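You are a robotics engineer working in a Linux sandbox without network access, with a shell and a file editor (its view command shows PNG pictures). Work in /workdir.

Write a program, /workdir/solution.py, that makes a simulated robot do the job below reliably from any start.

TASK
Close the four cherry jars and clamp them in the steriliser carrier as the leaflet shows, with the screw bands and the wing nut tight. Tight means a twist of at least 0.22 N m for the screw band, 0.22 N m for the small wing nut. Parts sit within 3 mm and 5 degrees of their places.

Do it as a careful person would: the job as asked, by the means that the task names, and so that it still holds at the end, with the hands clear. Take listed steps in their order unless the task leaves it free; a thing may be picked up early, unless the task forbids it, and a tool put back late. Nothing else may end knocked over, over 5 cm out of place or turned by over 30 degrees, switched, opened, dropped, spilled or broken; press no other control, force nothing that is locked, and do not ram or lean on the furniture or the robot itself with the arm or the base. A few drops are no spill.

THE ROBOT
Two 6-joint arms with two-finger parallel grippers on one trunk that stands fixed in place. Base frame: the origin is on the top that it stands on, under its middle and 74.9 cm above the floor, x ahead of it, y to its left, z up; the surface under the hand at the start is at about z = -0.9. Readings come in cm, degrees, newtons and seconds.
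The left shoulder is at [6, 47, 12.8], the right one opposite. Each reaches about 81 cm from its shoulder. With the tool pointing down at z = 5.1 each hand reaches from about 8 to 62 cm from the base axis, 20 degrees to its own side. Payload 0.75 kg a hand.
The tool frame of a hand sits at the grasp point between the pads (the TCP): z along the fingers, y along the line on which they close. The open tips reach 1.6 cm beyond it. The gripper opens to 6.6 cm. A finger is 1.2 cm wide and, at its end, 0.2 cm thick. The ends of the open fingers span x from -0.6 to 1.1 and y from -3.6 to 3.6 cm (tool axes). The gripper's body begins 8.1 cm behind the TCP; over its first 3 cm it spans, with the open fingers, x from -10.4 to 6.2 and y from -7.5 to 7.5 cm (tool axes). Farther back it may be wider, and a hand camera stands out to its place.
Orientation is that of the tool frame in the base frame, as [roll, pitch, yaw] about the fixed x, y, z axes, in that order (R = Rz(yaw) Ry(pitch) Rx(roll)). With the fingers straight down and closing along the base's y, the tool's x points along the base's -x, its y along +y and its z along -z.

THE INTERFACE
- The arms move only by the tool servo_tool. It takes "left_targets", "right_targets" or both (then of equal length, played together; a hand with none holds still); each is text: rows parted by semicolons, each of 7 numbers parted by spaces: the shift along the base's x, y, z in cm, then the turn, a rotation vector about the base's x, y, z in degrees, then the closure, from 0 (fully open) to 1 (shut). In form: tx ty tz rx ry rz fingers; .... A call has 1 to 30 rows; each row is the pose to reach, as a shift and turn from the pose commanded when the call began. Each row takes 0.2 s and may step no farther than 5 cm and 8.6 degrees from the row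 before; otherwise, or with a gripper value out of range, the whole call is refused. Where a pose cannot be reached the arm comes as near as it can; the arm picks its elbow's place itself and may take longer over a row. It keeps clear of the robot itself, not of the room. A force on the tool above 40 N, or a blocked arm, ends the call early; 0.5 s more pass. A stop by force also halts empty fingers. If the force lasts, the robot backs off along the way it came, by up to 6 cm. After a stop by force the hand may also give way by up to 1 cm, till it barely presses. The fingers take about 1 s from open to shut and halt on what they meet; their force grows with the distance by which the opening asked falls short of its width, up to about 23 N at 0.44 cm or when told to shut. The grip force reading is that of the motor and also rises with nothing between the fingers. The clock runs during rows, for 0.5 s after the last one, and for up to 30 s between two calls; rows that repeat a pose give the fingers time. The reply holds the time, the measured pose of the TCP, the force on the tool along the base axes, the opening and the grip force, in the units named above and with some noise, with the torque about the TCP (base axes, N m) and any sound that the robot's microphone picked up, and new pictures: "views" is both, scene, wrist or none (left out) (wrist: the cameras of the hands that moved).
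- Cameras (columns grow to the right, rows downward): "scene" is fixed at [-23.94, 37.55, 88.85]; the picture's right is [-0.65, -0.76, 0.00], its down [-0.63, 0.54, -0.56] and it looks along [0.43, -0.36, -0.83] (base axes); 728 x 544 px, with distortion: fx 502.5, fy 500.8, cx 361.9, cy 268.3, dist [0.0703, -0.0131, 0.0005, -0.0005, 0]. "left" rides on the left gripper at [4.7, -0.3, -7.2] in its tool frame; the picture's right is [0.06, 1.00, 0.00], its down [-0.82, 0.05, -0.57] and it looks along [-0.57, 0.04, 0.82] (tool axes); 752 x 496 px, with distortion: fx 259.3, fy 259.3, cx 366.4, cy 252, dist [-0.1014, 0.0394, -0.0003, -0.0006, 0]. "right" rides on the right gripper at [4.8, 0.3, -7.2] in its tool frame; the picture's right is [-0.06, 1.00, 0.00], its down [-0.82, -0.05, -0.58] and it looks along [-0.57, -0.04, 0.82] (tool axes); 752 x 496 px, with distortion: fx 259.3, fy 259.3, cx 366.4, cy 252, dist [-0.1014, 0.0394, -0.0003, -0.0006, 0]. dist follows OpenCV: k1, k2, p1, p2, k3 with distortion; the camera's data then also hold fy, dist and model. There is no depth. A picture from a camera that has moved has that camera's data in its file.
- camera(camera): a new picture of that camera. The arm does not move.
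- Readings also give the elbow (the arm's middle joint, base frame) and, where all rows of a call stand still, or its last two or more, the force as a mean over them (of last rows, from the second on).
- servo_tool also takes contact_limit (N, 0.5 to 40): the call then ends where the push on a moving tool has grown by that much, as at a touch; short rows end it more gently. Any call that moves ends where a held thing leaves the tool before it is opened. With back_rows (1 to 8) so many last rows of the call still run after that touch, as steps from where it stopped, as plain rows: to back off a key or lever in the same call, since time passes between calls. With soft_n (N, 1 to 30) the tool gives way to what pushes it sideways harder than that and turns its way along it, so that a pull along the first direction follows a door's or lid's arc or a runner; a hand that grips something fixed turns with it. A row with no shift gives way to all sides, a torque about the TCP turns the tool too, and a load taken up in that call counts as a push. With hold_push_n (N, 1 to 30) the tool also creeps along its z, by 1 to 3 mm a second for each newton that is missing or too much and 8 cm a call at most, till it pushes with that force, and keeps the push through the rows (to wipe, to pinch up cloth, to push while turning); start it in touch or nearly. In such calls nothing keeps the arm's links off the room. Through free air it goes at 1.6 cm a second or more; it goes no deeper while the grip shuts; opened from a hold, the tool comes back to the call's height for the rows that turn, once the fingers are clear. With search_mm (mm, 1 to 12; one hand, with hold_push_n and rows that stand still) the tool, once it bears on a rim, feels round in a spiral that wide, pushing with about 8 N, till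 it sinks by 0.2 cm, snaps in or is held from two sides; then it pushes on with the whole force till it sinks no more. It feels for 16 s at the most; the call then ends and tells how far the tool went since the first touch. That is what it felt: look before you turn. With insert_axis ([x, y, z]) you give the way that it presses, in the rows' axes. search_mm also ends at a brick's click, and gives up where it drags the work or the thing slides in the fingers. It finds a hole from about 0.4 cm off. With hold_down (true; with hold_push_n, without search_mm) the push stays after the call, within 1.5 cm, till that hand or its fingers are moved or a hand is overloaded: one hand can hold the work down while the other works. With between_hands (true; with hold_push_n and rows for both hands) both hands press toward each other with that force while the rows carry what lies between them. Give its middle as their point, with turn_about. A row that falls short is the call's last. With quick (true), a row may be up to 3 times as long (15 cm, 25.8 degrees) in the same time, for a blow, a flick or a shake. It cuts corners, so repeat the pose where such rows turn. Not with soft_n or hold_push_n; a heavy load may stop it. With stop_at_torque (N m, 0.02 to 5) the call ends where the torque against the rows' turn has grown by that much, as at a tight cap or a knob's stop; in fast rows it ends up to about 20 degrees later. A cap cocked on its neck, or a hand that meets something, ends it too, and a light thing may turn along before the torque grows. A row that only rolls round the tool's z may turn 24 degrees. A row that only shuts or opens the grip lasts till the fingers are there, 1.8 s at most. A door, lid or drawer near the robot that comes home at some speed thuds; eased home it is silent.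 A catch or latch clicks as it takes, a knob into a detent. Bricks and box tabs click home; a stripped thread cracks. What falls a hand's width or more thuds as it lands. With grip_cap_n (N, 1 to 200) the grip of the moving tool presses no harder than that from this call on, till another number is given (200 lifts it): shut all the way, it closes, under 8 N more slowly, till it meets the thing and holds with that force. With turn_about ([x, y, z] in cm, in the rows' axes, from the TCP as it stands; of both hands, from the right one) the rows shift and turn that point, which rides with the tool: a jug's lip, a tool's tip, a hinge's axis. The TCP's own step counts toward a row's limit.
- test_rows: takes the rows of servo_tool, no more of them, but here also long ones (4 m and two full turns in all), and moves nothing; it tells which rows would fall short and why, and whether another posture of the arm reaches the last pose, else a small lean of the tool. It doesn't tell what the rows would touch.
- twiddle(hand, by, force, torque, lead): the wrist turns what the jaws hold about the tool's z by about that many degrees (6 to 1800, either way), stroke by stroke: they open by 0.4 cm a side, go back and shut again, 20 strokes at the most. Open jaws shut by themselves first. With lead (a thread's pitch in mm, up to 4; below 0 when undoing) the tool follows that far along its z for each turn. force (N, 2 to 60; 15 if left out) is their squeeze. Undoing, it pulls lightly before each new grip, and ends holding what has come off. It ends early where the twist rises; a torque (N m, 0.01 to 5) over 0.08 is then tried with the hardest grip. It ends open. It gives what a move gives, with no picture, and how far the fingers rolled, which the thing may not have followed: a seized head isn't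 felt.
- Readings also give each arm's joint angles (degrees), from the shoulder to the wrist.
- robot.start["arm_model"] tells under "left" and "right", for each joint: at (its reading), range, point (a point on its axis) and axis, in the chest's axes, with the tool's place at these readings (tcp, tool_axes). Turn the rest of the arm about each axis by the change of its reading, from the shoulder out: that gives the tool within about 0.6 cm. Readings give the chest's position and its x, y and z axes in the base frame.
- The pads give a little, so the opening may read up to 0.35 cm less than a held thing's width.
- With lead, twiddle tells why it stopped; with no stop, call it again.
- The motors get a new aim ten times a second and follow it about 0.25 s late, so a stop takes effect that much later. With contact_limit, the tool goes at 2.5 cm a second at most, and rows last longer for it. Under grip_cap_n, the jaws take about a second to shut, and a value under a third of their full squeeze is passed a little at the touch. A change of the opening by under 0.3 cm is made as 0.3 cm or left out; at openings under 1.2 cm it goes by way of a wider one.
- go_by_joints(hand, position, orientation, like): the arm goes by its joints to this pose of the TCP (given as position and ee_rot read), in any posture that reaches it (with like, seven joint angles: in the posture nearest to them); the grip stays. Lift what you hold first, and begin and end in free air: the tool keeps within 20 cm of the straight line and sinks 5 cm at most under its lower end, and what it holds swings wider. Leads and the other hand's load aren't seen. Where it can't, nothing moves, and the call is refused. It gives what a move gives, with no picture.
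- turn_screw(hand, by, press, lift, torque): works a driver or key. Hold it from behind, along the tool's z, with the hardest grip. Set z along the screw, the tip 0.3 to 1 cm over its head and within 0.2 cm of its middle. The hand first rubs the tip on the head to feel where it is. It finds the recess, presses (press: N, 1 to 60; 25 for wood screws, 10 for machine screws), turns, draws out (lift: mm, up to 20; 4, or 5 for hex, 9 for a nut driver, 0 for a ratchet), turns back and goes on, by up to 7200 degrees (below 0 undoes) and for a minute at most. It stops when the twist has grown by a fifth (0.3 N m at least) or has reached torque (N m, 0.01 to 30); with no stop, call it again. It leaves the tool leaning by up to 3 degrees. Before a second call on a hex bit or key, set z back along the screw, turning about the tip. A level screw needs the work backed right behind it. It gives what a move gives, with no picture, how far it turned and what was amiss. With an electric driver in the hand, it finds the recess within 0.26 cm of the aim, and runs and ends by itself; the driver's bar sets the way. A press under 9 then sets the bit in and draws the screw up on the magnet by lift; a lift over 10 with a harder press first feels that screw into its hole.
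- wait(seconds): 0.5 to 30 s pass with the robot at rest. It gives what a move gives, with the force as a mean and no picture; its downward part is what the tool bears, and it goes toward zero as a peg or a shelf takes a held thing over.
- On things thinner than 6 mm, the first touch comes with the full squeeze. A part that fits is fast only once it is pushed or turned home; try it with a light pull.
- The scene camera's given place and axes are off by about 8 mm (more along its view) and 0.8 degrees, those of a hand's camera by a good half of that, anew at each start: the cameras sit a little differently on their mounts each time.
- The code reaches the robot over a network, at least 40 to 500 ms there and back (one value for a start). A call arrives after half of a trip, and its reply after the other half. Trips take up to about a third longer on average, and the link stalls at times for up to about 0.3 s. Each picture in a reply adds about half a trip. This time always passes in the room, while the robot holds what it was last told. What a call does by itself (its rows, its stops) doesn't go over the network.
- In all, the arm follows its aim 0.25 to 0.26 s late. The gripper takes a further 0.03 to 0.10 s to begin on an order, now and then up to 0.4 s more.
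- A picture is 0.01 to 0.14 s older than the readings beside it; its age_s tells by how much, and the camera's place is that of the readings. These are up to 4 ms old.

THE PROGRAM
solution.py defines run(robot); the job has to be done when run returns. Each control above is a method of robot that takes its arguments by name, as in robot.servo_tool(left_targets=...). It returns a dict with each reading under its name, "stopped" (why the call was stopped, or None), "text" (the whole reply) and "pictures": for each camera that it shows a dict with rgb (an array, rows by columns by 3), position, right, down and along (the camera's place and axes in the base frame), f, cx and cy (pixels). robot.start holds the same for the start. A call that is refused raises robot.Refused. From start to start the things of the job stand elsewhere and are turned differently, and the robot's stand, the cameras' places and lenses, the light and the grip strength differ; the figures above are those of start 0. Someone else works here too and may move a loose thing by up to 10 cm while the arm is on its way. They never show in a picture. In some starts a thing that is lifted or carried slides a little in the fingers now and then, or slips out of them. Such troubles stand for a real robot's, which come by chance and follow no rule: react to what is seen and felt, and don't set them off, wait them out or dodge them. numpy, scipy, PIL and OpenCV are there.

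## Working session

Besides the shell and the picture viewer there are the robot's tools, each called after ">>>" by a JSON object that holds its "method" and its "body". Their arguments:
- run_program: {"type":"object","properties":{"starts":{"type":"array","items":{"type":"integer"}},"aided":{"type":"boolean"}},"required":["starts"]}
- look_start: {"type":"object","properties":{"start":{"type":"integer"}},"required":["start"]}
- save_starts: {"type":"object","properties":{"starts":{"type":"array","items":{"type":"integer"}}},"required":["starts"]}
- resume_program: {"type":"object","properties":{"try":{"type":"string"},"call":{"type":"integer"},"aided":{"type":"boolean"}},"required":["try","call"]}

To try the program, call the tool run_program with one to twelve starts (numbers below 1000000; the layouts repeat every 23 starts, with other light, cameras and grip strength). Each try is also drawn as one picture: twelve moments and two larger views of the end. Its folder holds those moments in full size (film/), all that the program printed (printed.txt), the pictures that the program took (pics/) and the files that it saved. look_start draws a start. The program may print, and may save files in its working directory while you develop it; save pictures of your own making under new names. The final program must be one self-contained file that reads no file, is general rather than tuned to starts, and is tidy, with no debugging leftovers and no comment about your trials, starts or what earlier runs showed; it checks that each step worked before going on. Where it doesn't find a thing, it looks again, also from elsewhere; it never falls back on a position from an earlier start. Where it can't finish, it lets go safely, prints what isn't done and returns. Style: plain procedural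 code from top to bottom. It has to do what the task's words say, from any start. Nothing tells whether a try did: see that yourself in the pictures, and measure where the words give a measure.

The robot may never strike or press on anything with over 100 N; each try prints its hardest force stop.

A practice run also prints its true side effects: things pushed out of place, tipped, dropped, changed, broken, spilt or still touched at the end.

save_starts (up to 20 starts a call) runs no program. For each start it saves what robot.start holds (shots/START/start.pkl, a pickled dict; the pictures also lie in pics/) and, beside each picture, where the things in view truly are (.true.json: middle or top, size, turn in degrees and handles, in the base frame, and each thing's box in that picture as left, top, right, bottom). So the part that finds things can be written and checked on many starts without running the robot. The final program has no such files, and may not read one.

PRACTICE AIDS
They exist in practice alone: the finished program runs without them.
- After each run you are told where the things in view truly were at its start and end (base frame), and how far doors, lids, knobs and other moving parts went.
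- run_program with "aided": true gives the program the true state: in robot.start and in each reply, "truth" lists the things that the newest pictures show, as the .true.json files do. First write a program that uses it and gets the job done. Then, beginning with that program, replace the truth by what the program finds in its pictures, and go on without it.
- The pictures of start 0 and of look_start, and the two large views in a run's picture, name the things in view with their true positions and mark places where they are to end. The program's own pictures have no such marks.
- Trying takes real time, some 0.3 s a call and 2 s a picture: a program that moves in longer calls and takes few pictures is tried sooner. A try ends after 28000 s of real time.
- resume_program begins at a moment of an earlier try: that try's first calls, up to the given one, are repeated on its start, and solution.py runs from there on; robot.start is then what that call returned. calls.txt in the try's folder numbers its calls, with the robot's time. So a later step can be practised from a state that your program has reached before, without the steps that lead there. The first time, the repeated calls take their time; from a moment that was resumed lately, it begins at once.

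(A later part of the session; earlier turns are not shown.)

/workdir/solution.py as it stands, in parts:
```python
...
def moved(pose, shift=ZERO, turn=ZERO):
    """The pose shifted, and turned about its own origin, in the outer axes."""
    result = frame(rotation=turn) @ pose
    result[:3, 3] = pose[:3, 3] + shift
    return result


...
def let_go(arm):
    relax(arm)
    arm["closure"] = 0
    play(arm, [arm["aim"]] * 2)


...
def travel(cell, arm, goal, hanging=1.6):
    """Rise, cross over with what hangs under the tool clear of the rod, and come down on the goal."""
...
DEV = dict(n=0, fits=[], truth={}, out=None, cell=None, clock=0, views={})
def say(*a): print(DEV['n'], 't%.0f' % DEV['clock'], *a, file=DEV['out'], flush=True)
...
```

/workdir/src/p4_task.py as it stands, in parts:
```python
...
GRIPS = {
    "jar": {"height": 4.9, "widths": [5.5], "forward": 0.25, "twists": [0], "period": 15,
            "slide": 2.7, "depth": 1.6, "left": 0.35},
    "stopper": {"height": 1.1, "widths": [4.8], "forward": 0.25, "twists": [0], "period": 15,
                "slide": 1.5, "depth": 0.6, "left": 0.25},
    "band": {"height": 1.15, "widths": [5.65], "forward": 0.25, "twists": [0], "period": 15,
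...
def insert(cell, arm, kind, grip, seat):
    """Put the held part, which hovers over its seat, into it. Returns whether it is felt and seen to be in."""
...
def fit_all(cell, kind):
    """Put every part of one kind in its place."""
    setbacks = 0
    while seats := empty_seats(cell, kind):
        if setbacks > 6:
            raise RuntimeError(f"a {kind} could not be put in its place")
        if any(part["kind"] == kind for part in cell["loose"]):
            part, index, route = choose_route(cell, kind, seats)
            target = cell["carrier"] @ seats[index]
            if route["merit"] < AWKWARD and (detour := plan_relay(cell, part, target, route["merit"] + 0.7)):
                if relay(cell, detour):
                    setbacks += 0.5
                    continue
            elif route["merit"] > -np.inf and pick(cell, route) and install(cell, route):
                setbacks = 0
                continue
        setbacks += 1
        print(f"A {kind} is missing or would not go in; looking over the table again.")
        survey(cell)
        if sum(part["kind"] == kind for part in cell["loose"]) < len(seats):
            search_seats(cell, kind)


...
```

```bash
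cd /workdir; cat src/p1_geometry.py src/p3_motion.py; sed -n 305,340p src/p4_task.py
```

```text
"""Close four cherry jars and clamp them in the steriliser carrier. Units: cm, degrees, newtons."""
import cv2
import numpy as np
from numpy.linalg import inv, norm
from scipy.optimize import least_squares, linear_sum_assignment
from scipy.signal import correlate
from scipy.spatial.transform import Rotation

X, Y, Z = np.eye(3)
ZERO = np.zeros(3)

# The robot.
SIDE = {"left": 1, "right": -1}
SHOULDER = {"left": np.array([6, 47, 12.8]), "right": np.array([6, -47, 12.8])}
MAST = np.array([-1, 0, 0])
UPPER_ARM, FOREARM, HAND = 30.594, 30.0, 20.0
LINKS = ((Z, 0), (Y, UPPER_ARM), (Y, FOREARM), (Z, 0), (Y, HAND), (Z, 0))


# ---------------------------------------------------------------- frames and arm kinematics

def frame(position=ZERO, rotation=ZERO):
    """A 4 x 4 pose from a position and a rotation vector."""
    pose = np.eye(4)
    pose[:3, :3] = cv2.Rodrigues(np.radians(np.asarray(rotation, float)))[0]
    pose[:3, 3] = position
    return pose


def apply(pose, points):
    return np.asarray(points) @ pose[:3, :3].T + pose[:3, 3]


def difference(pose, base):
    """The shift and turn, in the outer axes, that lead from base to pose."""
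    turn = Rotation.from_matrix(pose[:3, :3] @ base[:3, :3].T).as_rotvec(degrees=True)
    return np.r_[pose[:3, 3] - base[:3, 3], turn]


def moved(pose, shift=ZERO, turn=ZERO):
    """The pose shifted, and turned about its own origin, in the outer axes."""
    result = frame(rotation=turn) @ pose
    result[:3, 3] = pose[:3, 3] + shift
    return result


def bearing(vector):
    return np.degrees(np.arctan2(vector[1], vector[0]))


def direction(angle):
    angle = np.radians(angle)
    return np.stack([np.cos(angle), np.sin(angle), 0 * angle], -1)


def forward(hand, joints):
    pose = frame(SHOULDER[hand])
    for (axis, length), angle in zip(LINKS, joints):
        pose = pose @ frame(rotation=axis * angle)
        pose[:3, 3] += length * pose[:3, 2]
    return pose


def inverse(hand, pose):
    """Joint angles for a tool pose, elbow up; beyond its reach the arm comes out stretched."""
    wrist = pose[:3, 3] - HAND * pose[:3, 2] - SHOULDER[hand]
    elbow = np.arccos(min((wrist @ wrist - UPPER_ARM ** 2 - FOREARM ** 2) / (2 * UPPER_ARM * FOREARM), 1))
    shoulder = (np.arctan2(norm(wrist[:2]), wrist[2])
                - np.arctan2(FOREARM * np.sin(elbow), UPPER_ARM + FOREARM * np.cos(elbow)))
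    swing = np.arctan2(wrist[1], wrist[0])
    rest = Rotation.from_euler("ZY", [swing, shoulder + elbow]).inv() * Rotation.from_matrix(pose[:3, :3])
    return np.degrees(np.r_[swing, shoulder, elbow, rest.as_euler("ZYZ")])


def tool_pose(position, heading, along=-Z):
    """A tool pose with the fingers along a direction and the camera looking toward a heading."""
    axis = np.cross(-Z, along)
    lean = np.degrees(np.arctan2(norm(axis), -along[2]))
    return frame(position, axis * lean / max(norm(axis), 1e-9)) @ frame(rotation=Z * heading) @ frame(rotation=Y * 180)


def true_tool(arm, joints):
    """Where the tool really is at these read joint angles."""
    return arm["base"] @ forward(arm["hand"], joints + arm["offsets"])


def joints_for(arm, pose):
    """The read joint angles at which the tool really is at this pose."""
    return inverse(arm["hand"], inv(arm["base"]) @ pose) - arm["offsets"]


def read_tool(reply, hand):
    return frame(reply[hand + "_position"],
                 Rotation.from_euler("xyz", reply[hand + "_ee_rot"], degrees=True).as_rotvec(degrees=True))


def read_mount(reply, hand):
    """The hand camera's given pose in the tool frame."""
    picture = reply["pictures"][hand]
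    axes = Rotation.from_matrix(np.array([picture["right"], picture["down"], picture["along"]]).T)
    return inv(read_tool(reply, hand)) @ frame(picture["position"], axes.as_rotvec(degrees=True))


# ---------------------------------------------------------------- moving an arm

SAG = np.array([0, 0.7, 0.6, 0, 0.1, 0])                # how far each joint rests beyond its command
SLACK = np.array([0.2, 0.5, 0.42, 0.1, 0.13, 0.25])     # how far friction lets each joint trail
STIFFNESS = np.array([43, 265, 227, 78, 37, 10.4])      # N m per radian
LOWEST = np.array([-170, -80, 18, -100, 8, -170])
HIGHEST = np.array([170, 78, 153, 100, 123, 170])
ROLL = np.eye(6)[5]


def new_arm(robot, hand):
    joints = inverse(hand, read_tool(robot.start, hand))
    arm = {"robot": robot, "hand": hand, "reply": robot.start, "given mount": read_mount(robot.start, hand),
           "joints": joints, "aim": joints, "command": joints - SAG, "closure": 0.0, "slack": SLACK, "way": np.zeros(6)}
    set_errors(arm, np.zeros(18))
    return arm


def reading(arm, name):
    return arm["reply"][arm["hand"] + "_" + name]


def tool_of(arm):
    return true_tool(arm, arm["joints"])


def rows_text(rows):
    return "; ".join(" ".join(f"{value:.4f}" for value in row) for row in rows)


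def play(arm, aims, **options):
    """Send the joints through these aims, one to a row, and note whether something halted them."""
    hand, sag = arm["hand"], arm["aim"] - arm["command"]
    for first in range(0, len(aims), 30):
        batch, origin = aims[first:first + 30], forward(hand, arm["command"])
        rows = [[*difference(forward(hand, aim - sag), origin), arm["closure"]] for aim in batch]
        reply = arm["robot"].servo_tool(**{hand + "_targets": rows_text(rows)}, **options)
        arm["way"] = arm["way"] * (batch[-1] == arm["aim"])
        arm.update(reply=reply, joints=inverse(hand, read_tool(reply, hand)), aim=batch[-1], command=batch[-1] - sag)
        arm["halted"] = bool(reply["stopped"]) or any("out of reach" in key for key in reply)
        if arm["halted"]:
            print(f"The {hand} arm halted:", reply["stopped"] or "its goal is out of reach")
            arm.update(aim=arm["joints"], command=arm["joints"] - SAG)
            return


def head_for(arm, aim):
    """Take the joints' aim straight to another, in as few rows as may be."""
    play(arm, np.linspace(arm["aim"], aim, int(abs(aim - arm["aim"]) @ (2, 2, 1, 1, 1, 1) / 8) + 2)[1:])


def look(arm):
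    play(arm, [arm["aim"]], views="wrist")
    return make_view(arm, arm["reply"])


def relax(arm):
    head_for(arm, arm["joints"] + np.clip(arm["aim"] - arm["joints"], -SLACK / 2, SLACK / 2))


def shut(arm):
    arm["closure"] = 1
    relax(arm)
    play(arm, [arm["aim"]] * 2)


def let_go(arm):
    relax(arm)
    arm["closure"] = 0
    play(arm, [arm["aim"]] * 2)


def move(arm, goals, pace=4.5):
    """Go through joint goals at pace cm a row, leading each joint by what friction takes off."""
    aims, here = [arm["aim"]], arm["joints"]
    for goal in goals:
        way = np.clip((goal - here) / 0.05, -1, 1)
        count = int(abs(goal - here).max() / 0.5) + 1
        aims += list(np.linspace(here, goal, count + 1) + arm["slack"] * way)
        here = goal
    poses = [forward(arm["hand"], aim - arm["aim"] + arm["command"]) for aim in aims]
    rows, last = [], poses[0]
    for aim, pose, following in zip(aims[1:], poses[1:], poses[2:]):
        step = difference(following, last)
        if norm(step[:3]) > pace or norm(step[3:]) > 8.2:
            rows.append(aim)
            last = pose
    play(arm, rows + [aims[-1]] * 2)
    arm["way"] = way


def move_freely(arm, goals, pace=4.5):
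    """Move through free air, and learn the joints' friction and sag from where they come to rest."""
    before, last_way = ([arm["joints"]] + goals)[-2], arm["way"]
    move(arm, goals, pace)
    if arm["halted"]:
        return
    way = arm["way"]
    overshoot = np.clip((arm["joints"] - goals[-1]) * way, -1, 1) * (way * last_way < -0.9) * (len(goals) == 1)
    slack = arm["slack"] = np.clip(arm["slack"] - 0.12 * overshoot, 0.4 * SLACK, 1.8 * SLACK)
    lag = np.clip(arm["aim"] - arm["joints"], -slack, slack)
    went = (arm["joints"] - before) * way > 0.3
    arm["aim"] = arm["joints"] + np.where(went, 0.3 * lag + 0.7 * slack * way, lag)


def wrist_nudge(arm, point, shift):
    """The change of the wrist's joints alone that shifts a point of the tool sideways."""
    tool = tool_of(arm)
    wrist = tool @ frame(-HAND * Z)
    turn = np.degrees(np.cross(Z, shift)) / (apply(tool, point)[2] - wrist[2, 3])
    return joints_for(arm, moved(wrist, turn=turn) @ frame(HAND * Z)) - arm["joints"]


def settle(arm, goal, point=ZERO, sideways=0.1, upright=0.15):
    """Bring a point of the tool to where the goal pose puts it. Returns whether it got near."""
    for attempt in range(9):
        miss = apply(goal, point) - apply(tool_of(arm), point)
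        askew = norm(difference(goal, tool_of(arm))[3:]) > 1.0
        if askew or norm(miss[:2]) > 0.3 or abs(miss[2]) > upright * (1 + attempt / 8):
            move_freely(arm, [joints_for(arm, goal)], pace=1.5)
        elif norm(miss[:2]) > sideways * (1 + attempt / 8):
            move_freely(arm, [arm["joints"] + wrist_nudge(arm, point, miss)])
        else:
            return True
        if arm["halted"]:
            return False
    return norm(apply(goal, point) - apply(tool_of(arm), point)) < 0.4


def pressing(arm, force):
    """The aim with which the tool, where it stands, bears down with that force."""
    heights = [forward(arm["hand"], arm["joints"] + step)[2, 3] for step in np.vstack([np.zeros(6), 0.01 * np.eye(6)])]
    give = np.degrees(-force * (np.array(heights[1:]) - heights[0]) / np.radians(0.01) / 100 / STIFFNESS)
    return arm["joints"] + give + arm["slack"] * np.sign(give) * (abs(give) > 0.02 * force)


def elbow_sticks_out(arm, joints):
    """Whether the elbow stands so far out beside the robot that it could meet a wall."""
    swing, shoulder = np.radians(joints[:2])
    return SIDE[arm["hand"]] * UPPER_ARM * np.sin(shoulder) * np.sin(swing) > 8.3


def reachable(arm, pose):
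    """Whether a pose is within the joints' ranges, and clear of the arm's base, the mast and any wall beside."""
    joints, shoulder = joints_for(arm, pose), SHOULDER[arm["hand"]]
    body = apply(pose, [(x, y, -9) for x in (-4.3, 0, 3.6) for y in (-7.5, -3.7, 0, 3.7, 7.5)]) - shoulder
    links = np.linspace(shoulder, apply(pose, -HAND * Z)) - MAST
    return bool(np.all(joints > LOWEST) and np.all(joints < HIGHEST) and not elbow_sticks_out(arm, joints)
                and norm(body[:, :2], axis=1).min() > 11 and norm(links[:, :2], axis=1).min() > 5
                and abs(links[-1, 1]) < 56 and abs(apply(pose, HAND_POINTS)[:, 1]).max() < 61)


def within_reach(arm, pose):
    """The joints for a pose, with the hand leant or shifted outward as far as the arm's reach and elbow demand."""
    outward = direction(bearing(pose[:3, 3] - SHOULDER[arm["hand"]]))
    for _ in range(60):
        joints = joints_for(arm, pose)
        stretched, cramped = joints[2] < LOWEST[2], joints[1] < 0 and elbow_sticks_out(arm, joints)
        if not (stretched or cramped):
            break
        pose = moved(pose, 0.25 * outward * cramped, np.cross(outward, Z) * stretched)
    return np.clip(joints, LOWEST, HIGHEST)


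# ---------------------------------------------------------------- keeping clear

# The robot's mast and arm bases as posts: x, y, radius, height over the table.
ROBOT_POSTS = [(0, 0, 5.8, 4), (0, 0, 4.5, 13), (*MAST[:2], 3.5, 100), (6, 47, 8, 20), (6, -47, 8, 20)]


def hand_points():
    """Points on the open hand: fingers, camera and body."""
    points = []
    for share in np.linspace(0, 1, 9):
        z, back, front, thick = np.array([1.6, -0.3, 0.8, 0.25]) + share * np.array([-5.0, -1.2, 1.1, 2.0])
        points += [(x, side * y, z) for x in np.linspace(back, front, 4) for y in (2.7, 3.3 + thick) for side in (-1, 1)]
    points += [(x, side * y, -3.7) for x in np.linspace(-1.8, 2.2, 5) for y in np.linspace(3, 7.6, 6) for side in (-1, 1)]
    points += [(x, y, -6.0) for x in (3, 4, 5, 6, 7) for y in (-2.2, -1.1, 0, 1.1, 2.2)]
    points += [(x, y, -8.1) for x in np.linspace(-5, 6.2, 7) for y in np.linspace(-7.5, 7.5, 9)]
    points += [(x, y, -8.1) for x in (-10.4, -8.5, -6.7) for y in np.linspace(-4, 4, 5)]
    return np.array(points)


HAND_POINTS = hand_points()


def assembly(cell):
    """The carrier and what has been put into it."""
    return [{"kind": "carrier", "pose": cell["carrier"]}] + [
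        {"kind": part["kind"], "pose": cell["carrier"] @ part["seat"]} for part in cell["placed"]]


def posts_of(cell, apart_from=None):
    """Everything that stands on the table as upright posts, but for those on one upright axis."""
    posts = [(x, y, radius, top + cell["table"]) for x, y, radius, top in ROBOT_POSTS]
    for part in cell["loose"] + (assembly(cell) if "carrier" in cell else []):
        for x, y, _, radius, _, top in SHAPES[part["kind"]]["solids"]:
            x, y, top = apply(part["pose"], (x, y, top))
            if apart_from is None or norm(apart_from[:2] - (x, y)) > 1:
                posts.append((x, y, radius, top))
    return np.array(posts)


def clearance(tool, posts):
    points = apply(tool, HAND_POINTS)[:, None]
    beside, above = norm(points[..., :2] - posts[:, :2], axis=2) - posts[:, 2], points[..., 2] - posts[:, 3]
    return np.maximum(beside, above).min()


def upright_path(arm, pose, start, end):
    return [within_reach(arm, moved(pose, Z * (height - pose[2, 3])))
            for height in np.linspace(start, end, int(abs(end - start) / 2) + 2)]


def travel(cell, arm, goal, hanging=1.6):
    """Rise, cross over with what hangs under the tool clear of the rod, and come down on the goal."""
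    height, here = cell["table"] + 14.8 + hanging, tool_of(arm)
    up = upright_path(arm, here, here[2, 3], max(height, here[2, 3]))
    down = upright_path(arm, goal, max(height, goal[2, 3]), goal[2, 3])
    posts, shares, crossings = posts_of(cell), np.linspace(0, 1, 13)[1:-1], []
    for rolled in (shares, np.clip(2 * shares - 1, 0, 1), np.clip(2 * shares, 0, 1), np.clip(3 * shares - 1, 0, 1)):
        poses = [true_tool(arm, up[-1] + (down[0] - up[-1]) * ([share] * 5 + [roll])) for share, roll in zip(shares, rolled)]
        crossings.append([moved(pose, Z * max(height - pose[2, 3], 0)) for pose in poses])
    crossing = max(crossings, key=lambda poses: min(2, *(clearance(pose, posts) for pose in poses)))
    move_freely(arm, up[1:] + [within_reach(arm, pose) for pose in crossing] + down)
    return norm(difference(tool_of(arm), true_tool(arm, down[-1]))[:3]) < 2.5


def park(cell, arm):
    side = SIDE[arm["hand"]]
    goal = tool_pose((28, 42 * side, 28), -50 * side)
    if norm(tool_of(arm)[:3, 3] - goal[:3, 3]) > 5:
        travel(cell, arm, goal)


def make_room(cell, arm):
    for other in cell["arms"]:
        if other is not arm:
            park(cell, other)


def dab(arm, goal, foot, depth, hang, offsets):
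    """Dab the held part on its seat, at each of the offsets in turn. Returns whether it went in."""
    settle(arm, moved(goal, Z * (depth + 0.9)), foot, upright=0.3)
    bias, rim = miss_of(arm, goal, foot), depth - 0.1
    above, below = tool_of(arm), moved(tool_of(arm), Z * (depth - 0.65 - bias[2]))
    for offset, following in zip(offsets, np.roll(offsets, -1, 0)):
        move(arm, [joints_for(arm, below) + wrist_nudge(arm, foot, offset - bias)], pace=0.3)
        miss = miss_of(arm, goal, foot)
        if miss[2] < rim - max(0.2 - hang / 2, 0.08) or arm["halted"]:
            return not arm["halted"]
        bias, rim = bias + 0.6 * (miss - offset), max(rim, min(miss[2], depth + 0.25))
        move(arm, [joints_for(arm, above) + wrist_nudge(arm, foot, following - bias)], pace=1)
    return False


def lower(arm, goal, foot):
    """Lower the held part in short steps and press it home. Returns how far above the goal it stays."""
    gap = miss_of(arm, goal, foot)[2]
    while not arm["halted"]:
        if gap > 0.15:
            move(arm, [joints_for(arm, moved(tool_of(arm), -Z * min(gap + 0.1, 0.9)))], pace=0.3)
        if gap - miss_of(arm, goal, foot)[2] < 0.15:
            play(arm, np.linspace(arm["aim"], pressing(arm, 8), 4))
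        before, gap = gap, miss_of(arm, goal, foot)[2]
        if before - gap < 0.1 or gap < -0.3:
            break
    return gap


def set_down(cell, arm, kind, grip, pose):
    """Stand the part on the table if the hand still holds it, and let go. Returns whether it stands there."""
    if holds(arm):
        travel(cell, arm, moved(pose @ grip, Z * (GRIPS[kind]["slide"] + 0.5)), grip[2, 3])
    arrived = holds(arm)
```

```bash
cd /workdir; python3 - <<'E'
p='src/p4_task.py'; s=open(p).read()
s=s.replace('''        if sum(part["kind"] == kind for part in cell["loose"]) < len(seats):
            search_seats''','''        if setbacks > 1 or sum(part["kind"] == kind for part in cell["loose"]) < len(seats):
            search_seats''')
open(p,'w').write(s)
E
cat > dev/x_seat2.py <<'E'
real_install = install
def once(key):
    if key in DEV: return False
    DEV[key] = 1; say("!! STAGE", key); return True
def install(cell, route):
    arm, grip, kind = route["arm"], route["grip"], route["part"]["kind"]
    if kind == "nut" and once("forget" + kind):
        travel(cell, arm, moved(route["to"] @ grip, Z * (GRIPS[kind]["depth"] + 1.5)), grip[2, 3])
        insert(cell, arm, kind, grip, inv(cell["carrier"]) @ route["to"]); let_go(arm); return False
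    return real_install(cell, route)
E
cat dev/build.sh; dev/build.sh None "$(cat dev/x_seat2.py)"; tail -30 solution.py; cat src/p2_vision.py
```

```text
#!/bin/bash
# build.sh [clean | RESUME-tuple] [extra python]
cd /workdir
if [ "$1" = clean ]; then cat src/p[1-4]*.py > solution.py
else (cat src/p[1-4]*.py dev/harness.py; echo "RESUME = ${1:-None}"; echo "$2") > solution.py; fi
python3 -m py_compile solution.py && python3 -c "exec(open('solution.py').read())"
tap('list_parts', lambda r, cell, views: say('PARTS cpu %.1f' % DEV['dt'], [(p['kind'], *p['pose'][:2, 3].round(1).tolist()) for p in cell['loose']]))
tap('calibrate', lambda r, arms, *a: say('CAL cpu %.1f' % DEV['dt'], None if r is None else r[:3, 3], *[a['errors'].round(1) for a in arms]))
for nm in ('pick', 'insert', 'lower', 'tighten', 'dab', 'run_down'): tap(nm, lambda r, *a, nm=nm, **k: say(nm.upper(), "%.2f" % r if isinstance(r, float) else r))
tap('inspect', lambda r, cell, arm, kind, seat, *a, **k: say('INSPECT', kind, None if r is None else (r[:3, 3], difference(r, seat))))
tap('settle', lambda r, *a, **k: r or say('!! settle failed', stack()))
real_run, real_bearings, real_fit_all = run, get_bearings, fit_all
def get_bearings(cell):
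    DEV['cell'] = cell
    if not RESUME: return real_bearings(cell)
    cs = pickle.load(open('/workdir/runs/%s/dev.pkl' % RESUME[0], 'rb'))['cells']; old = cs[max(n for n in cs if n <= RESUME[1])]; DEV['n'] = RESUME[1]
    for a, b in zip(cell['arms'], old.pop('arms')): a.update({k: v for k, v in b.items() if RESUME[1] in cs or k not in ('aim', 'joints', 'closure', 'command')})
    cell.update(old)
def run(robot):
    DEV['out'] = open('trace.txt', 'w'); t = Tap(robot)
    if RESUME: t.start = dict(robot.start, pictures=pickle.load(open('/workdir/shots/0/start.pkl', 'rb'))['pictures'])
    try: real_run(t)
    except BaseException: say(traceback.format_exc()); print(traceback.format_exc()[-600:])
    finally:
        snapshot(DEV['cell']); pickle.dump({k: DEV[k] for k in ('fits', 'views', 'cells', 'log')}, open('dev.pkl', 'wb'))
RESUME = None
real_install = install
def once(key):
    if key in DEV: return False
    DEV[key] = 1; say("!! STAGE", key); return True
def install(cell, route):
    arm, grip, kind = route["arm"], route["grip"], route["part"]["kind"]
    if kind == "nut" and once("forget" + kind):
        travel(cell, arm, moved(route["to"] @ grip, Z * (GRIPS[kind]["depth"] + 1.5)), grip[2, 3])
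        insert(cell, arm, kind, grip, inv(cell["carrier"]) @ route["to"]); let_go(arm); return False
    return real_install(cell, route)


# ---------------------------------------------------------------- the parts

# A finger's outline in the tool frame, with y counted from its pad.
FINGER = np.array([[-0.25, 0, 1.6], [0.8, 0, 1.6], [0.8, 0.2, 1.6], [1.9, 2.2, -3.4],
                   [2.15, 4.3, -4.0], [1.5, 4.3, -8.0], [-2.2, 0, -8.0]])
WELLS = [(4.2, 4.2), (-4.2, 4.2), (-4.2, -4.2), (4.2, -4.2)]


def spokes(corners, count):
    """The lines along a chain of corners, repeated evenly round z."""
    chains = [apply(frame(rotation=Z * 360 * k / count), corners) for k in range(count)]
    return [line for chain in chains for line in zip(chain, chain[1:])]


# Each shape stands on its foot. Its edges are rings (x, y, radius, z, side that shows: 1 near,
# -1 far, 0 both), walls (radius, z from, z to) and lines; its solids are tubes (x, y, inner and
# outer radius, z from, z to). It is sought by its edges at one level, by its tone, or by both.
SHAPES = {
    "carrier": {
        "rings": [(0, 0, 9.725, 0.7, 0)] + [(x, y, r, 2.38, side) for x, y in WELLS for r, side in ((2.885, -1), (3.195, 1))],
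        "walls": [(0.4, 3, 12.3)], "lines": [],
        "solids": [(0, 0, 0, 9.7, 0, 0.68), (0, 0, 0, 0.39, 0, 12.5)] + [(x, y, 2.89, 3.19, 0, 2.38) for x, y in WELLS],
        "level": 2.38, "yaws": range(0, 90, 4), "tone": "pale"},
    "jar": {
        "rings": [(0, 0, 2.8, 0.1, 1), (0, 0, 2.48, 5.66, 0), (0, 0, 2.15, 6.0, -1), (0, 0, 2.16, 7.2, 0), (0, 0, 2.5, 7.2, 0)],
        "walls": [(2.8, 0.5, 5.2)], "lines": [],
        "solids": [(0, 0, 0, 2.78, 0, 5.5), (0, 0, 2.2, 2.48, 7.1, 7.2)],
        "level": 3.0, "yaws": [0], "tone": "red"},
    "stopper": {
        "rings": [(0, 0, 2.49, 1.18, -1), (0, 0, 2.49, 1.0, 1), (0, 0, 2.49, 0.8, 1), (0, 0, 1.66, 1.93, 0)],
        "walls": [], "lines": [],
        "solids": [(0, 0, 0, 2.48, 0.8, 1.18), (0, 0, 0, 1.6, 0, 1.9)],
        "level": 1.15, "yaws": [0], "tone": "pale"},
    "band": {
        "rings": [(0, 0, 2.9, 1.65, -1), (0, 0, 1.9, 1.65, 0), (0, 0, 2.9, 0, 1), (0, 0, 2.72, 0, -1)],
        "walls": [(2.9, 0.1, 1.5)], "lines": [],
        "solids": [(0, 0, 1.91, 2.89, 1.5, 1.65), (0, 0, 2.75, 2.89, 0, 1.65)],
        "level": 1.65, "yaws": [0], "tone": None},
    "cross": {
        "rings": [(0, 0, 1.205, 2.2, 0), (0, 0, 0.445, 2.2, 0)], "walls": [],
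        "lines": spokes([(1.2, 1.08, 0.35), (7.2, 1.08, 0.35), (7.2, -1.08, 0.35), (1.2, -1.08, 0.35)], 4),
        "solids": [(0, 0, 0, 1.19, 0, 2.2)] + [(*direction(a)[:2] * r, 0, 1.06, 0, 0.34)
                                               for a in (0, 90, 180, 270) for r in (1.7, 2.8, 3.9, 5.0, 6.1)],
        "level": 0.35, "yaws": range(0, 90, 4), "tone": "pale"},
    "nut": {
        "rings": [(0, 0, 0.905, 1.4, -1), (0, 0, 0.905, 0, 1), (0, 0, 0.425, 1.4, 0)], "walls": [(0.905, 0.1, 1.4)],
        "lines": [line for y in (-0.26, 0.26) for line in spokes([(1.0, y, 1.33), (2.3, y, 1.75)], 2)],
        "solids": [(0, 0, 0, 0.89, 0, 1.4)] + [(x, 0, 0, 0.25, 0.3, 1.3) for x in (-2.4, -2, -1.6, -1.2, 1.2, 1.6, 2, 2.4)],
        "level": 1.3, "yaws": range(0, 180, 10), "tone": "dark"},
    "leaflet": {
        "rings": [], "walls": [], "lines": spokes([(0, -20, 0), (0, 20, 0)], 1),
        "solids": [(x, y, 0, r, 0, top) for y in np.linspace(-20, 20, 21)
                   for x, r, top in ((1.2, 1.3, 5), (3.2, 1.5, 10), (5.2, 1.7, 17), (8.5, 2.5, 27), (15, 5, 27))],
        "level": 0.0, "yaws": range(-24, 25, 2), "tone": "pale"},
}


def edges_of(kind, eye):
    """Points and tangents along the edges of a shape, as an eye in the shape's frame sees them."""
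    shape = SHAPES[kind]
    points, tangents, lines = [], [], list(shape["lines"])
    for x, y, radius, z, side in shape["rings"]:
        outward = direction(np.linspace(0, 360, int(24 + 12 * radius), endpoint=False))
        ring = outward * radius + (x, y, z)
        shows = ((eye - ring) * outward).sum(1) * side >= 0
        points.append(ring[shows])
        tangents.append(np.cross(Z, outward[shows]))
    for radius, low, high in shape["walls"]:
        if norm(eye[:2]) > radius:
            for side in (-1, 1):
                foot = radius * direction(bearing(eye) + side * np.degrees(np.arccos(radius / norm(eye[:2]))))
                lines.append((foot + low * Z, foot + high * Z))
    for start, end in lines:
        run = np.linspace(start, end, int(norm(end - start) / 0.25) + 3)[1:-1]
        points.append(run)
        tangents.append(np.tile((end - start) / norm(end - start), (len(run), 1)))
    return np.vstack(points), np.vstack(tangents)


def hidden(points, eye, parts):
    """Which points are covered, for that eye, by the solids of the parts."""
    covered = np.zeros(len(points), bool)
    for part in parts:
        inward = inv(part["pose"])
        sight = apply(inward, eye) - apply(inward, points) + 1e-9
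        start = apply(inward, points) + 0.08 * sight / norm(sight, axis=1, keepdims=True)
        for x, y, inner, outer, low, high in SHAPES[part["kind"]]["solids"]:
            enter, leave = np.clip(np.sort((np.array([[low], [high]]) - start[:, 2]) / sight[:, 2], axis=0), 0, 1)
            offset, across = start[:, :2] - (x, y), sight[:, :2]
            closest = np.clip(-(offset * across).sum(1) / (across ** 2).sum(1), enter, leave)
            radii = norm(offset + np.array([enter, closest, leave])[..., None] * across, axis=2)
            covered |= (leave > enter) & (radii[1] < outer) & (radii.max(0) > inner)
    return covered


# ---------------------------------------------------------------- measuring in pictures

def make_view(arm, reply):
    picture = reply["pictures"][arm["hand"]]
    return {"arm": arm, "lens": {key: picture[key] for key in ("f", "fy", "cx", "cy", "dist")},
            "image": cv2.GaussianBlur(picture["rgb"].astype(np.float32), (0, 0), 0.6),
            "joints": inverse(arm["hand"], read_tool(reply, arm["hand"])),
            "opening": reply[arm["hand"] + "_grip_width"]}


def camera_of(view):
    return true_tool(view["arm"], view["joints"]) @ view["arm"]["mount"]


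def project(view, camera, points):
    lens = view["lens"]
    local = apply(inv(camera), points)
    depth = np.maximum(local[..., 2], 0.05)
    x, y = local[..., 0] / depth, local[..., 1] / depth
    k1, k2, p1, p2, k3 = lens["dist"]
    r2 = np.minimum(x * x + y * y, 4.5)
    scale = 1 + r2 * (k1 + r2 * (k2 + r2 * k3))
    return np.stack([lens["cx"] + lens["f"] * (x * scale + 2 * p1 * x * y + p2 * (r2 + 2 * x * x)),
                     lens["cy"] + lens["fy"] * (y * scale + 2 * p2 * x * y + p1 * (r2 + 2 * y * y))], -1)


def sample(image, pixels, how=cv2.INTER_LINEAR):
    pixels = np.clip(pixels, -1e4, 1e4).astype(np.float32)
    return cv2.remap(image, pixels[..., 0], pixels[..., 1], how, borderMode=cv2.BORDER_REPLICATE)


def clear_of_fingers(view):
    """A mask of the pixels that show neither a finger nor the picture's border."""
    mask = np.zeros(view["image"].shape[:2], np.uint8)
    mask[4:-4, 4:-4] = 1
    for side in (-1, 1):
        corners = (FINGER + Y * view["opening"] / 2) * (1, side, 1)
        outline = np.vstack([np.linspace(a, b, 6) for a, b in zip(corners, np.roll(corners, -1, 0))])
        polygon = [np.clip(project(view, view["arm"]["mount"], outline), -1e4, 1e4).round().astype(np.int32)]
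        cv2.fillPoly(mask, polygon, 0)
        cv2.polylines(mask, polygon, True, 0, 9)
    return mask


def visible_edges(view, parts, others=()):
    """The parts' edge points that show in a view, with their pixels and the edges' normals there."""
    camera = camera_of(view)
    points, ahead = [], []
    for part in parts:
        edge, tangents = edges_of(part["kind"], apply(inv(part["pose"]), camera[:3, 3]))
        points.append(apply(part["pose"], edge))
        ahead.append(apply(part["pose"], edge + 0.01 * tangents))
    points = np.vstack(points)
    pixels = project(view, camera, points)
    normals = (project(view, camera, np.vstack(ahead)) - pixels)[:, ::-1] * (1, -1)
    normals /= norm(normals, axis=1, keepdims=True) + 1e-12
    shows = sample(clear_of_fingers(view), pixels[None], cv2.INTER_NEAREST)[0] > 0
    shows &= ~hidden(points, camera[:3, 3], [*parts, *others])
    return points[shows], pixels[shows], normals[shows]


def seek_edges(view, pixels, normals, reach):
    """How far along each normal the likeliest edge lies, in pixels, and how clear it is (0 to 1)."""
    steps = np.arange(-reach - 1.5, reach + 1.51, 0.5)
    line = pixels[:, None] + steps[:, None] * normals[:, None]
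    along = normals[:, None, ::-1] * (1, -1)
    profile = np.mean([sample(view["image"], line + k * along, cv2.INTER_CUBIC) for k in (-1.5, 0, 1.5)], 0)
    slope = np.sqrt(((profile[:, 2:] - profile[:, :-2]) ** 2).mean(2))
    before, here, after, steps = slope[:, :-2], slope[:, 1:-1], slope[:, 2:], steps[2:-2]
    peak = (here >= before) & (here > after) & (here > 2.0)
    best = np.arange(len(pixels)), (peak * np.sqrt(here) * np.exp(-1.4 * (steps / reach) ** 2)).argmax(1)
    fine = 0.25 * (before - after)[best] / np.minimum((before + after - 2 * here)[best], -1e-6)
    return (steps[best[1]] + fine) * peak[best], np.minimum(here[best] / 10, 1) * peak[best]


def best_shift(view, pixels, normals, search):
    """The shift of the whole outline, in pixels, that lays it on the most edges."""
    shifts = np.mgrid[-search:search + 1, -search:search + 1].reshape(2, -1).T
    across, along = (sample(cv2.Scharr(view["image"], -1, *order) / 32, shifts[:, None] + pixels)
                     for order in ((1, 0), (0, 1)))
    slope = ((across + 1j * along) * (normals @ (1, -1j))[:, None])
    match = (slope ** 2).real.mean(2) / ((abs(slope) ** 2).mean(2) + 3.0 ** 2)
    return shifts[(match.mean(1) - 0.1 * (norm(shifts, axis=1) / search) ** 2).argmax()]


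def fit(view, parts, spread, others=(), search=12, reaches=(5, 4, 3, 2, 2), axes=np.eye(3)):
    """Move the parts as one onto their edges in a view.

    spread tells how far off the first part may be, in three shifts and turns along the axes. Returns
    that part's pose, the share of the edges that was found, and the fit's information matrix.
    """
    start = parts[0]["pose"]
    pose, camera = start, camera_of(view)
    axes = np.kron(np.eye(2), axes)
    prior = axes @ np.diag(np.asarray(spread, float) ** -2) @ axes.T
    for turn, reach in enumerate(reaches):
        placed = [dict(part, pose=pose @ inv(start) @ part["pose"]) for part in parts]
        points, pixels, normals = visible_edges(view, placed, others)
        if len(points) < 12:
            return start, 0.0, prior
        if turn == 0:
            offsets, clarity = normals @ best_shift(view, pixels, normals, search), 0.05
        else:
            offsets, clarity = seek_edges(view, pixels, normals, reach)
        rates = ((project(view, camera, points[:, None] + 0.01 * np.eye(3)) - pixels[:, None]) * normals[:, None]).sum(2) / 0.01
        rates = np.c_[rates, np.radians(np.cross(points - pose[:3, 3], rates))]
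        step = np.zeros(6)
        for width in reach * np.array([1, 0.6, 0.4, 0.3, 0.25]):
            weighted = rates.T * clarity / (1 + ((offsets - rates @ step) / width) ** 2)
            information = weighted @ rates + prior
            step = np.linalg.solve(information, weighted @ offsets - prior @ difference(pose, start))
        pose = moved(pose, step[:3], step[3:])
    return pose, np.mean((clarity > 0.3) & (abs(offsets - rates @ step) < 1)), information


def best_fit(view, kind, guesses, spread, others=(), favour=0.0, **options):
    """The pose and share of the best fit of one part from several guesses, the first of them favoured."""
    fits = [fit(view, [{"kind": kind, "pose": guess}], spread, others, **options)[:2] for guess in guesses]
    best = max(fits, key=lambda result: result[1])
    return best if best[1] > fits[0][1] + favour else fits[0]


# ---------------------------------------------------------------- finding parts on the table

CELL = 0.2


def table_map(views, low, high, height):
    """The views seen from straight above at one height: a grid, its edge directions and its tones."""
    xs, ys = np.meshgrid(np.arange(low[0], high[0], CELL), np.arange(low[1], high[1], CELL))
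    grid = np.stack([xs, ys, np.full_like(xs, height)], -1)
    total, sums = np.full(xs.shape, 0.06), 0
    for view in views:
        camera = camera_of(view)
        pixels = project(view, camera, grid)
        shows = cv2.erode(sample(clear_of_fingers(view), pixels, cv2.INTER_NEAREST), np.ones((3, 3)))
        weight = shows * ((camera[2, 3] - height) / norm(grid - camera[:3, 3], axis=2)) ** 4
        flat = np.log(cv2.GaussianBlur(sample(view["image"], pixels), (0, 0), 0.7) + 10)
        slope = (cv2.Scharr(flat, -1, 1, 0) + 1j * cv2.Scharr(flat, -1, 0, 1)) / 32
        edge = (slope ** 2).mean(2) / ((abs(slope) ** 2).mean(2) + 0.035 ** 2)
        red, green, blue = np.moveaxis(flat - view["arm"]["wood"], 2, 0)
        pale = np.clip((blue - red - 0.1) / 0.2, 0, 1)
        crimson = np.clip((red - green - 0.1) / 0.2, 0, 1)
        dark = np.clip((-red - 0.1) / 0.5, 0, 1) * np.clip((blue - red) / 0.2, 0, 1)
        sums = sums + weight * np.array([edge, pale, crimson, dark])
        total += weight
    return grid, dict(zip(("edge", "pale", "red", "dark"), sums / total))


def spot(kind, views, low, high, table):
    """Likely poses of a kind of part on the table between two corners, as (score, pose), best first."""
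    shape = SHAPES[kind]
    grid, maps = table_map(views, low, high, table + shape["level"])
    sides = [edges_of(kind, 1e3 * (Z + 0.1 * side * X)) for side in (-1, 1)]
    points, tangents = np.concatenate(sides, axis=1)
    level = abs(points[:, 2] - shape["level"]) < 0.5
    level &= abs(tangents[:, 2]) < 0.5
    half = int((abs(points[:, :2]).max() + 2.4) / CELL)
    cells = np.dstack(np.meshgrid(*[np.arange(-half, half + 1) * CELL] * 2))
    yaws = np.array(shape["yaws"])
    scores = []
    for yaw in yaws:
        turn = frame(rotation=Z * yaw)
        outline, body = np.zeros(cells.shape[:2], complex), np.zeros(cells.shape[:2], np.uint8)
        column, row, _ = (apply(turn, points[level]) / CELL + half).round().astype(int).T
        np.add.at(outline, (row, column), -(apply(turn, tangents[level]) @ (1, 1j, 0)) ** 2 / max(level.sum(), 1))
        for x, y, inner, outer, _, _ in shape["solids"]:
            radius = norm(cells - apply(turn, (x, y, 0))[:2], axis=2)
            body |= (radius >= inner) & (radius <= outer)
        gap = cv2.distanceTransform(1 - body, cv2.DIST_L2, 3) * CELL
        around = (gap > 0.6) & (gap < 2.3)
        patterns = {"edge": outline, shape["tone"]: body / body.sum() - around / around.sum()}
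        cues = [correlate(maps[name], pattern, "same", "fft").real for name, pattern in patterns.items() if name and pattern.any()]
        scores.append(np.maximum(cues, 0).prod(0) ** (1 / len(cues)))
    score, yaw = np.max(scores, 0), yaws[np.argmax(scores, 0)]
    peaks = np.argwhere((score >= cv2.dilate(score, np.ones((35, 35)))) & (score > 0.1))
    found = [(score[r, c], frame((*grid[r, c, :2], table), Z * yaw[r, c])) for r, c in peaks]
    return sorted(found, key=lambda entry: -entry[0])


def turned_over(kind, pose):
    """The pose of a part that stands on its head in the same place."""
    return pose @ frame(Z * max(solid[5] for solid in SHAPES[kind]["solids"]), X * 180)


def upside_down(view, kind, pose):
    """Whether a stopper shows its orange rubber ring, or a band its hole at the bottom."""
    if kind == "stopper":
        rings = direction(np.arange(0, 360, 10))[:, None] * [[2.3], [1.0]] + 1.25 * Z
        colours = np.log(sample(view["image"], project(view, camera_of(view), apply(pose, rings))) + 10)
        rim, middle = np.median(colours @ (1, 0, -1), 0)
        return rim > middle + 0.4
    upright, inverted = (fit(view, [{"kind": kind, "pose": guess}], [0.2, 0.2, 0.2, 0.5, 0.5, 0.5])[1]
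                         for guess in (pose, turned_over(kind, pose)))
    return inverted > upright - 0.1


# ---------------------------------------------------------------- calibration on the empty carrier

# How far off an arm may be: its six joint zeros, the pose of its base and that of its camera.
ARM_SPREAD = np.array([0.8, 0.3, 0.3, 3.0, 1.5, 2.5, 0.4, 0.4, 0.15, 0.35, 0.35, 0.3, 0.3, 0.3, 0.8, 0.35, 0.3, 0.45])


def note_wood(arm, views):
    """Remember the colour of the table as this arm's camera shows it."""
    arm["wood"] = np.log(np.median([view["image"][:200:4, ::4] for view in views], (0, 1, 2)) + 10)


def set_errors(arm, errors):
    shoulder = frame(SHOULDER[arm["hand"]])
    arm["errors"], arm["offsets"] = errors, errors[:6]
    arm["base"] = shoulder @ frame(errors[6:9], errors[9:12]) @ inv(shoulder)
    arm["mount"] = arm["given mount"] @ frame(errors[12:15], errors[15:])


def solve_errors(arms, sightings, carrier):
    """Set the arms' errors so that all sightings agree on one level carrier, and return its pose."""
    def misfit(values):
        for arm, errors in zip(arms, values[4:].reshape(-1, 18)):
            set_errors(arm, errors * ARM_SPREAD)
        pose = moved(carrier, values[:3], Z * values[3])
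        return np.concatenate([values[4:]] + [root @ difference(camera @ inv(camera_of(view)) @ pose, seen)
                                              for view, camera, seen, root in sightings])

    start = np.concatenate([np.zeros(4)] + [arm["errors"] / ARM_SPREAD for arm in arms])
    values = least_squares(misfit, start, loss="soft_l1", f_scale=3, max_nfev=12).x
    misfit(values)
    return moved(carrier, values[:3], Z * values[3])


def sight_carrier(view, guesses, reaches):
    """Fit the empty carrier in a view from the first guess that works, or return None."""
    for guess in guesses:
        part = {"kind": "carrier", "pose": guess}
        pose, share, information = fit(view, [part], [2, 2, 2, 4, 4, 10], reaches=reaches)
        if share > 0.7 and len(visible_edges(view, [dict(part, pose=pose)])[0]) > 130:
            blurred = inv(inv(information) + np.diag([0.02] * 3 + [0.06] * 3) ** 2)
            return view, camera_of(view), pose, np.linalg.cholesky(blurred).T
    return None


def nearest_turn(pose, like, period):
    """The pose turned about its z by whole periods to come nearest to another."""
    return pose @ frame(rotation=Z * period * round(difference(like, pose)[5] / period))


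def calibrate(arms, views, carrier):
    """Work out the errors of both arms from views of the carrier. Returns its pose, or None."""
    for arm in arms:
        sightings = []
        for view in [view for view in views if view["arm"] is arm and view.get("aimed")] * 2:
            if any(view is sighting[0] for sighting in sightings):
                continue
            centre = carrier[:3, 3]
            guesses = (nearest_turn(pose, carrier, 90) for rise in (0, 1.2, -1.2, 2.4, -2.4)
                       for _, pose in spot("carrier", [view], centre - 18, centre + 18, centre[2] + rise)[:1])
            if sighting := sight_carrier(view, guesses, (10, 10, 8, 6, 4, 3, 2)):
                sightings.append(sighting)
                carrier = solve_errors([arm], sightings, carrier)
        arm["carrier"] = carrier
    for _ in range(2):
        sightings = [sighting for view in views if (sighting := sight_carrier(view, [view["arm"]["carrier"]], (4, 4, 3, 2)))]
        if any(sum(view["arm"] is arm for view, *_ in sightings) < 4 or abs(arm["errors"] / ARM_SPREAD).max() > 6 for arm in arms):
            return None
        carrier = solve_errors(arms, sightings, carrier)
        for arm in arms:
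            arm["carrier"] = carrier
    return carrier
```

>>> {"method": "run_program", "body": {"starts": [36,39,48], "aided": true}}

```text
start 36: the program ran to its end; ended at 1937 s after 1224 calls; force stops 0; side effects: none; picture: runs/042_start36/film.png
truly, at the start (base frame, cm): small cherry jar middle [49.5, 0.4, 2.8], turned 106.0 degrees; glass stopper middle [43.7, -18.8, 0.1], turned -171.0 degrees; small cherry jar middle [28.7, 48.1, 2.8], turned 86.0 degrees; glass stopper middle [34.4, -13.1, 0.1], turned -64.0 degrees; small cherry jar middle [25.9, 16.7, 2.8], turned 3.0 degrees; glass stopper middle [51.8, -29.9, 0.1], turned 140.0 degrees; small cherry jar middle [4.9, 27.8, 2.8], turned 178.0 degrees; glass stopper middle [32.6, -24.0, 0.1], turned -80.0 degrees; hold-down cross middle [40.7, 25.8, 0.3], turned -94.0 degrees; screw band middle [23.1, -31.6, 0.0], turned -113.0 degrees; screw band middle [41.1, -35.3, 0.0], turned 83.0 degrees; screw band middle [7.5, -17.3, 0.0], turned -166.0 degrees; screw band middle [24.4, -17.1, 0.0], turned 108.0 degrees; small wing nut middle [18.1, 19.4, 0.1], turned -109.0 degrees; steriliser carrier middle [29.0, 2.0, 5.4], turned -84.0 degrees; leaflet middle [68.1, 15.7, 12.4], turned -82.0 degrees
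truly, at the end (base frame, cm): small cherry jar middle [33.6, -1.8, 3.6], turned 161.0 degrees; glass stopper middle [33.7, -1.7, 7.5], turned -132.0 degrees; small cherry jar middle [24.3, 5.8, 3.6], turned -50.0 degrees; glass stopper middle [25.2, -2.5, 7.5], turned -83.0 degrees; small cherry jar middle [25.1, -2.6, 3.6], turned -60.0 degrees; glass stopper middle [32.8, 6.7, 7.5], turned 145.0 degrees; small cherry jar middle [32.8, 6.7, 3.6], turned -145.0 degrees; glass stopper middle [24.3, 5.9, 7.5], turned -98.0 degrees; hold-down cross middle [28.9, 2.1, 9.6], turned -129.0 degrees; screw band middle [24.3, 5.8, 7.0], turned 48.0 degrees; screw band middle [33.6, -1.8, 7.0], turned -139.0 degrees; screw band middle [25.1, -2.6, 7.0], turned -55.0 degrees; screw band middle [32.8, 6.7, 7.0], turned -144.0 degrees; small wing nut middle [29.0, 2.0, 11.6], turned 6.0 degrees
A band is tight at 0.34 N m.
A band is tight at 0.35 N m.
A band is tight at 0.36 N m.
A band is tight at 0.34 N m.
A nut is missing or would not go in; looking over the table again.
A nut is missing or would not go in; looking over the table again.
A nut is tight at 0.41 N m.
Done: the jars are closed and clamped.

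start 39: the program ran to its end; ended at 1885 s after 1234 calls; force stops 1, the hardest at 40 N; side effects: none; picture: runs/042_start39/film.png
truly, at the start (base frame, cm): small cherry jar middle [23.6, 15.2, 3.1], turned -86.0 degrees; glass stopper middle [21.5, -39.9, 0.5], turned -1.0 degrees; small cherry jar middle [6.7, 8.9, 3.1], turned 39.0 degrees; glass stopper middle [32.1, -20.2, 0.5], turned 130.0 degrees; small cherry jar middle [53.1, 21.0, 3.1], turned -16.0 degrees; glass stopper middle [23.6, -21.4, 0.5], turned 168.0 degrees; small cherry jar middle [22.7, 24.7, 3.1], turned -150.0 degrees; glass stopper middle [31.3, -31.0, 0.5], turned 38.0 degrees; hold-down cross middle [36.4, 19.7, 0.6], turned 85.0 degrees; screw band middle [12.0, -28.3, 0.3], turned -153.0 degrees; screw band middle [11.4, -12.5, 0.3], turned -81.0 degrees; screw band middle [45.6, -10.1, 0.3], turned -114.0 degrees; screw band middle [51.1, -22.8, 0.3], turned -104.0 degrees; small wing nut middle [14.0, 20.3, 0.4], turned 72.0 degrees; steriliser carrier middle [28.4, -3.2, 5.8], turned -94.0 degrees; leaflet middle [72.2, 4.6, 12.8], turned -89.0 degrees
truly, at the end (base frame, cm): small cherry jar middle [32.8, 0.2, 3.9], turned -74.0 degrees; glass stopper middle [23.7, -7.5, 7.9], turned 7.0 degrees; small cherry jar middle [32.2, -8.1, 3.9], turned -57.0 degrees; glass stopper middle [24.3, 0.9, 7.9], turned 123.0 degrees; small cherry jar middle [24.4, 0.9, 3.9], turned -95.0 degrees; glass stopper middle [32.2, -8.1, 7.9], turned 150.0 degrees; small cherry jar middle [23.7, -7.5, 3.9], turned -79.0 degrees; glass stopper middle [32.9, 0.2, 7.9], turned 21.0 degrees; hold-down cross middle [28.3, -3.6, 9.9], turned 41.0 degrees; screw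 band middle [32.2, -8.1, 7.4], turned 16.0 degrees; screw band middle [23.7, -7.5, 7.4], turned 63.0 degrees; screw band middle [24.4, 0.9, 7.4], turned 56.0 degrees; screw band middle [32.8, 0.2, 7.4], turned 51.0 degrees; small wing nut middle [28.3, -3.5, 11.9], turned -151.0 degrees
A band is tight at 0.36 N m.
A band is tight at 0.35 N m.
A band is tight at 0.34 N m.
A band is tight at 0.35 N m.
A nut is missing or would not go in; looking over the table again.
A nut is missing or would not go in; looking over the table again.
The right arm halted: stopped in row 2 (right hand): the arm was blocked; the commanded pose is now the measured one
The right arm halted: stopped in row 2 (right hand): the held thing left the tool; the commanded pose is now the measured one
A nut is missing or would not go in; looking over the table again.
The right arm halted: stopped in row 2 (right hand): the force on the tool passed its limit at 40 N (the readings are from after the stop); the commanded pose is now the measured one
A nut is tight at 0.40 N m.
Done: the jars are closed and clamped.

start 48: the program ran to its end; ended at 1722 s after 1135 calls; force stops 0; side effects: none; picture: runs/042_start48/film.png
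truly, at the start (base frame, cm): small cherry jar middle [10.0, 2.8, 2.7], turned 47.0 degrees; glass stopper middle [35.1, -32.0, 0.1], turned 61.0 degrees; small cherry jar middle [31.4, 42.1, 2.7], turned -173.0 degrees; glass stopper middle [3.2, -17.0, 0.1], turned -136.0 degrees; small cherry jar middle [48.8, 5.1, 2.7], turned 122.0 degrees; glass stopper middle [59.3, 7.7, 0.1], turned -61.0 degrees; small cherry jar middle [20.8, 21.0, 2.7], turned -24.0 degrees; glass stopper middle [53.4, -26.0, 0.1], turned 175.0 degrees; hold-down cross middle [53.8, 26.4, 0.2], turned 95.0 degrees; screw band middle [26.9, -21.7, -0.1], turned 75.0 degrees; screw band middle [16.0, -27.3, -0.1], turned -124.0 degrees; screw band middle [39.2, -10.6, -0.1], turned -157.0 degrees; screw band middle [43.5, -25.4, -0.1], turned 164.0 degrees; small wing nut middle [38.7, 23.3, 0.0], turned 136.0 degrees; steriliser carrier middle [31.0, 5.1, 5.4], turned -87.0 degrees; leaflet middle [75.1, 17.7, 12.4], turned -85.0 degrees
truly, at the end (base frame, cm): small cherry jar middle [34.9, 9.7, 3.5], turned 86.0 degrees; glass stopper middle [26.4, 9.2, 7.5], turned 117.0 degrees; small cherry jar middle [27.0, 0.6, 3.5], turned 86.0 degrees; glass stopper middle [27.0, 0.6, 7.5], turned 152.0 degrees; small cherry jar middle [26.4, 9.1, 3.5], turned 89.0 degrees; glass stopper middle [34.9, 9.6, 7.5], turned -143.0 degrees; small cherry jar middle [35.3, 1.2, 3.5], turned 9.0 degrees; glass stopper middle [35.3, 1.3, 7.5], turned -150.0 degrees; hold-down cross middle [31.0, 5.1, 9.5], turned 49.0 degrees; screw band middle [34.9, 9.7, 7.0], turned 31.0 degrees; screw band middle [27.0, 0.6, 7.0], turned 21.0 degrees; screw band middle [35.3, 1.2, 7.0], turned 51.0 degrees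; screw band middle [26.4, 9.1, 7.0], turned 18.0 degrees; small wing nut middle [30.9, 5.2, 11.5], turned -174.0 degrees
A band is tight at 0.34 N m.
A band is tight at 0.35 N m.
A band is tight at 0.35 N m.
A band is tight at 0.35 N m.
A nut is missing or would not go in; looking over the table again.
A nut is missing or would not go in; looking over the table again.
A nut is tight at 0.43 N m.
Done: the jars are closed and clamped.
```

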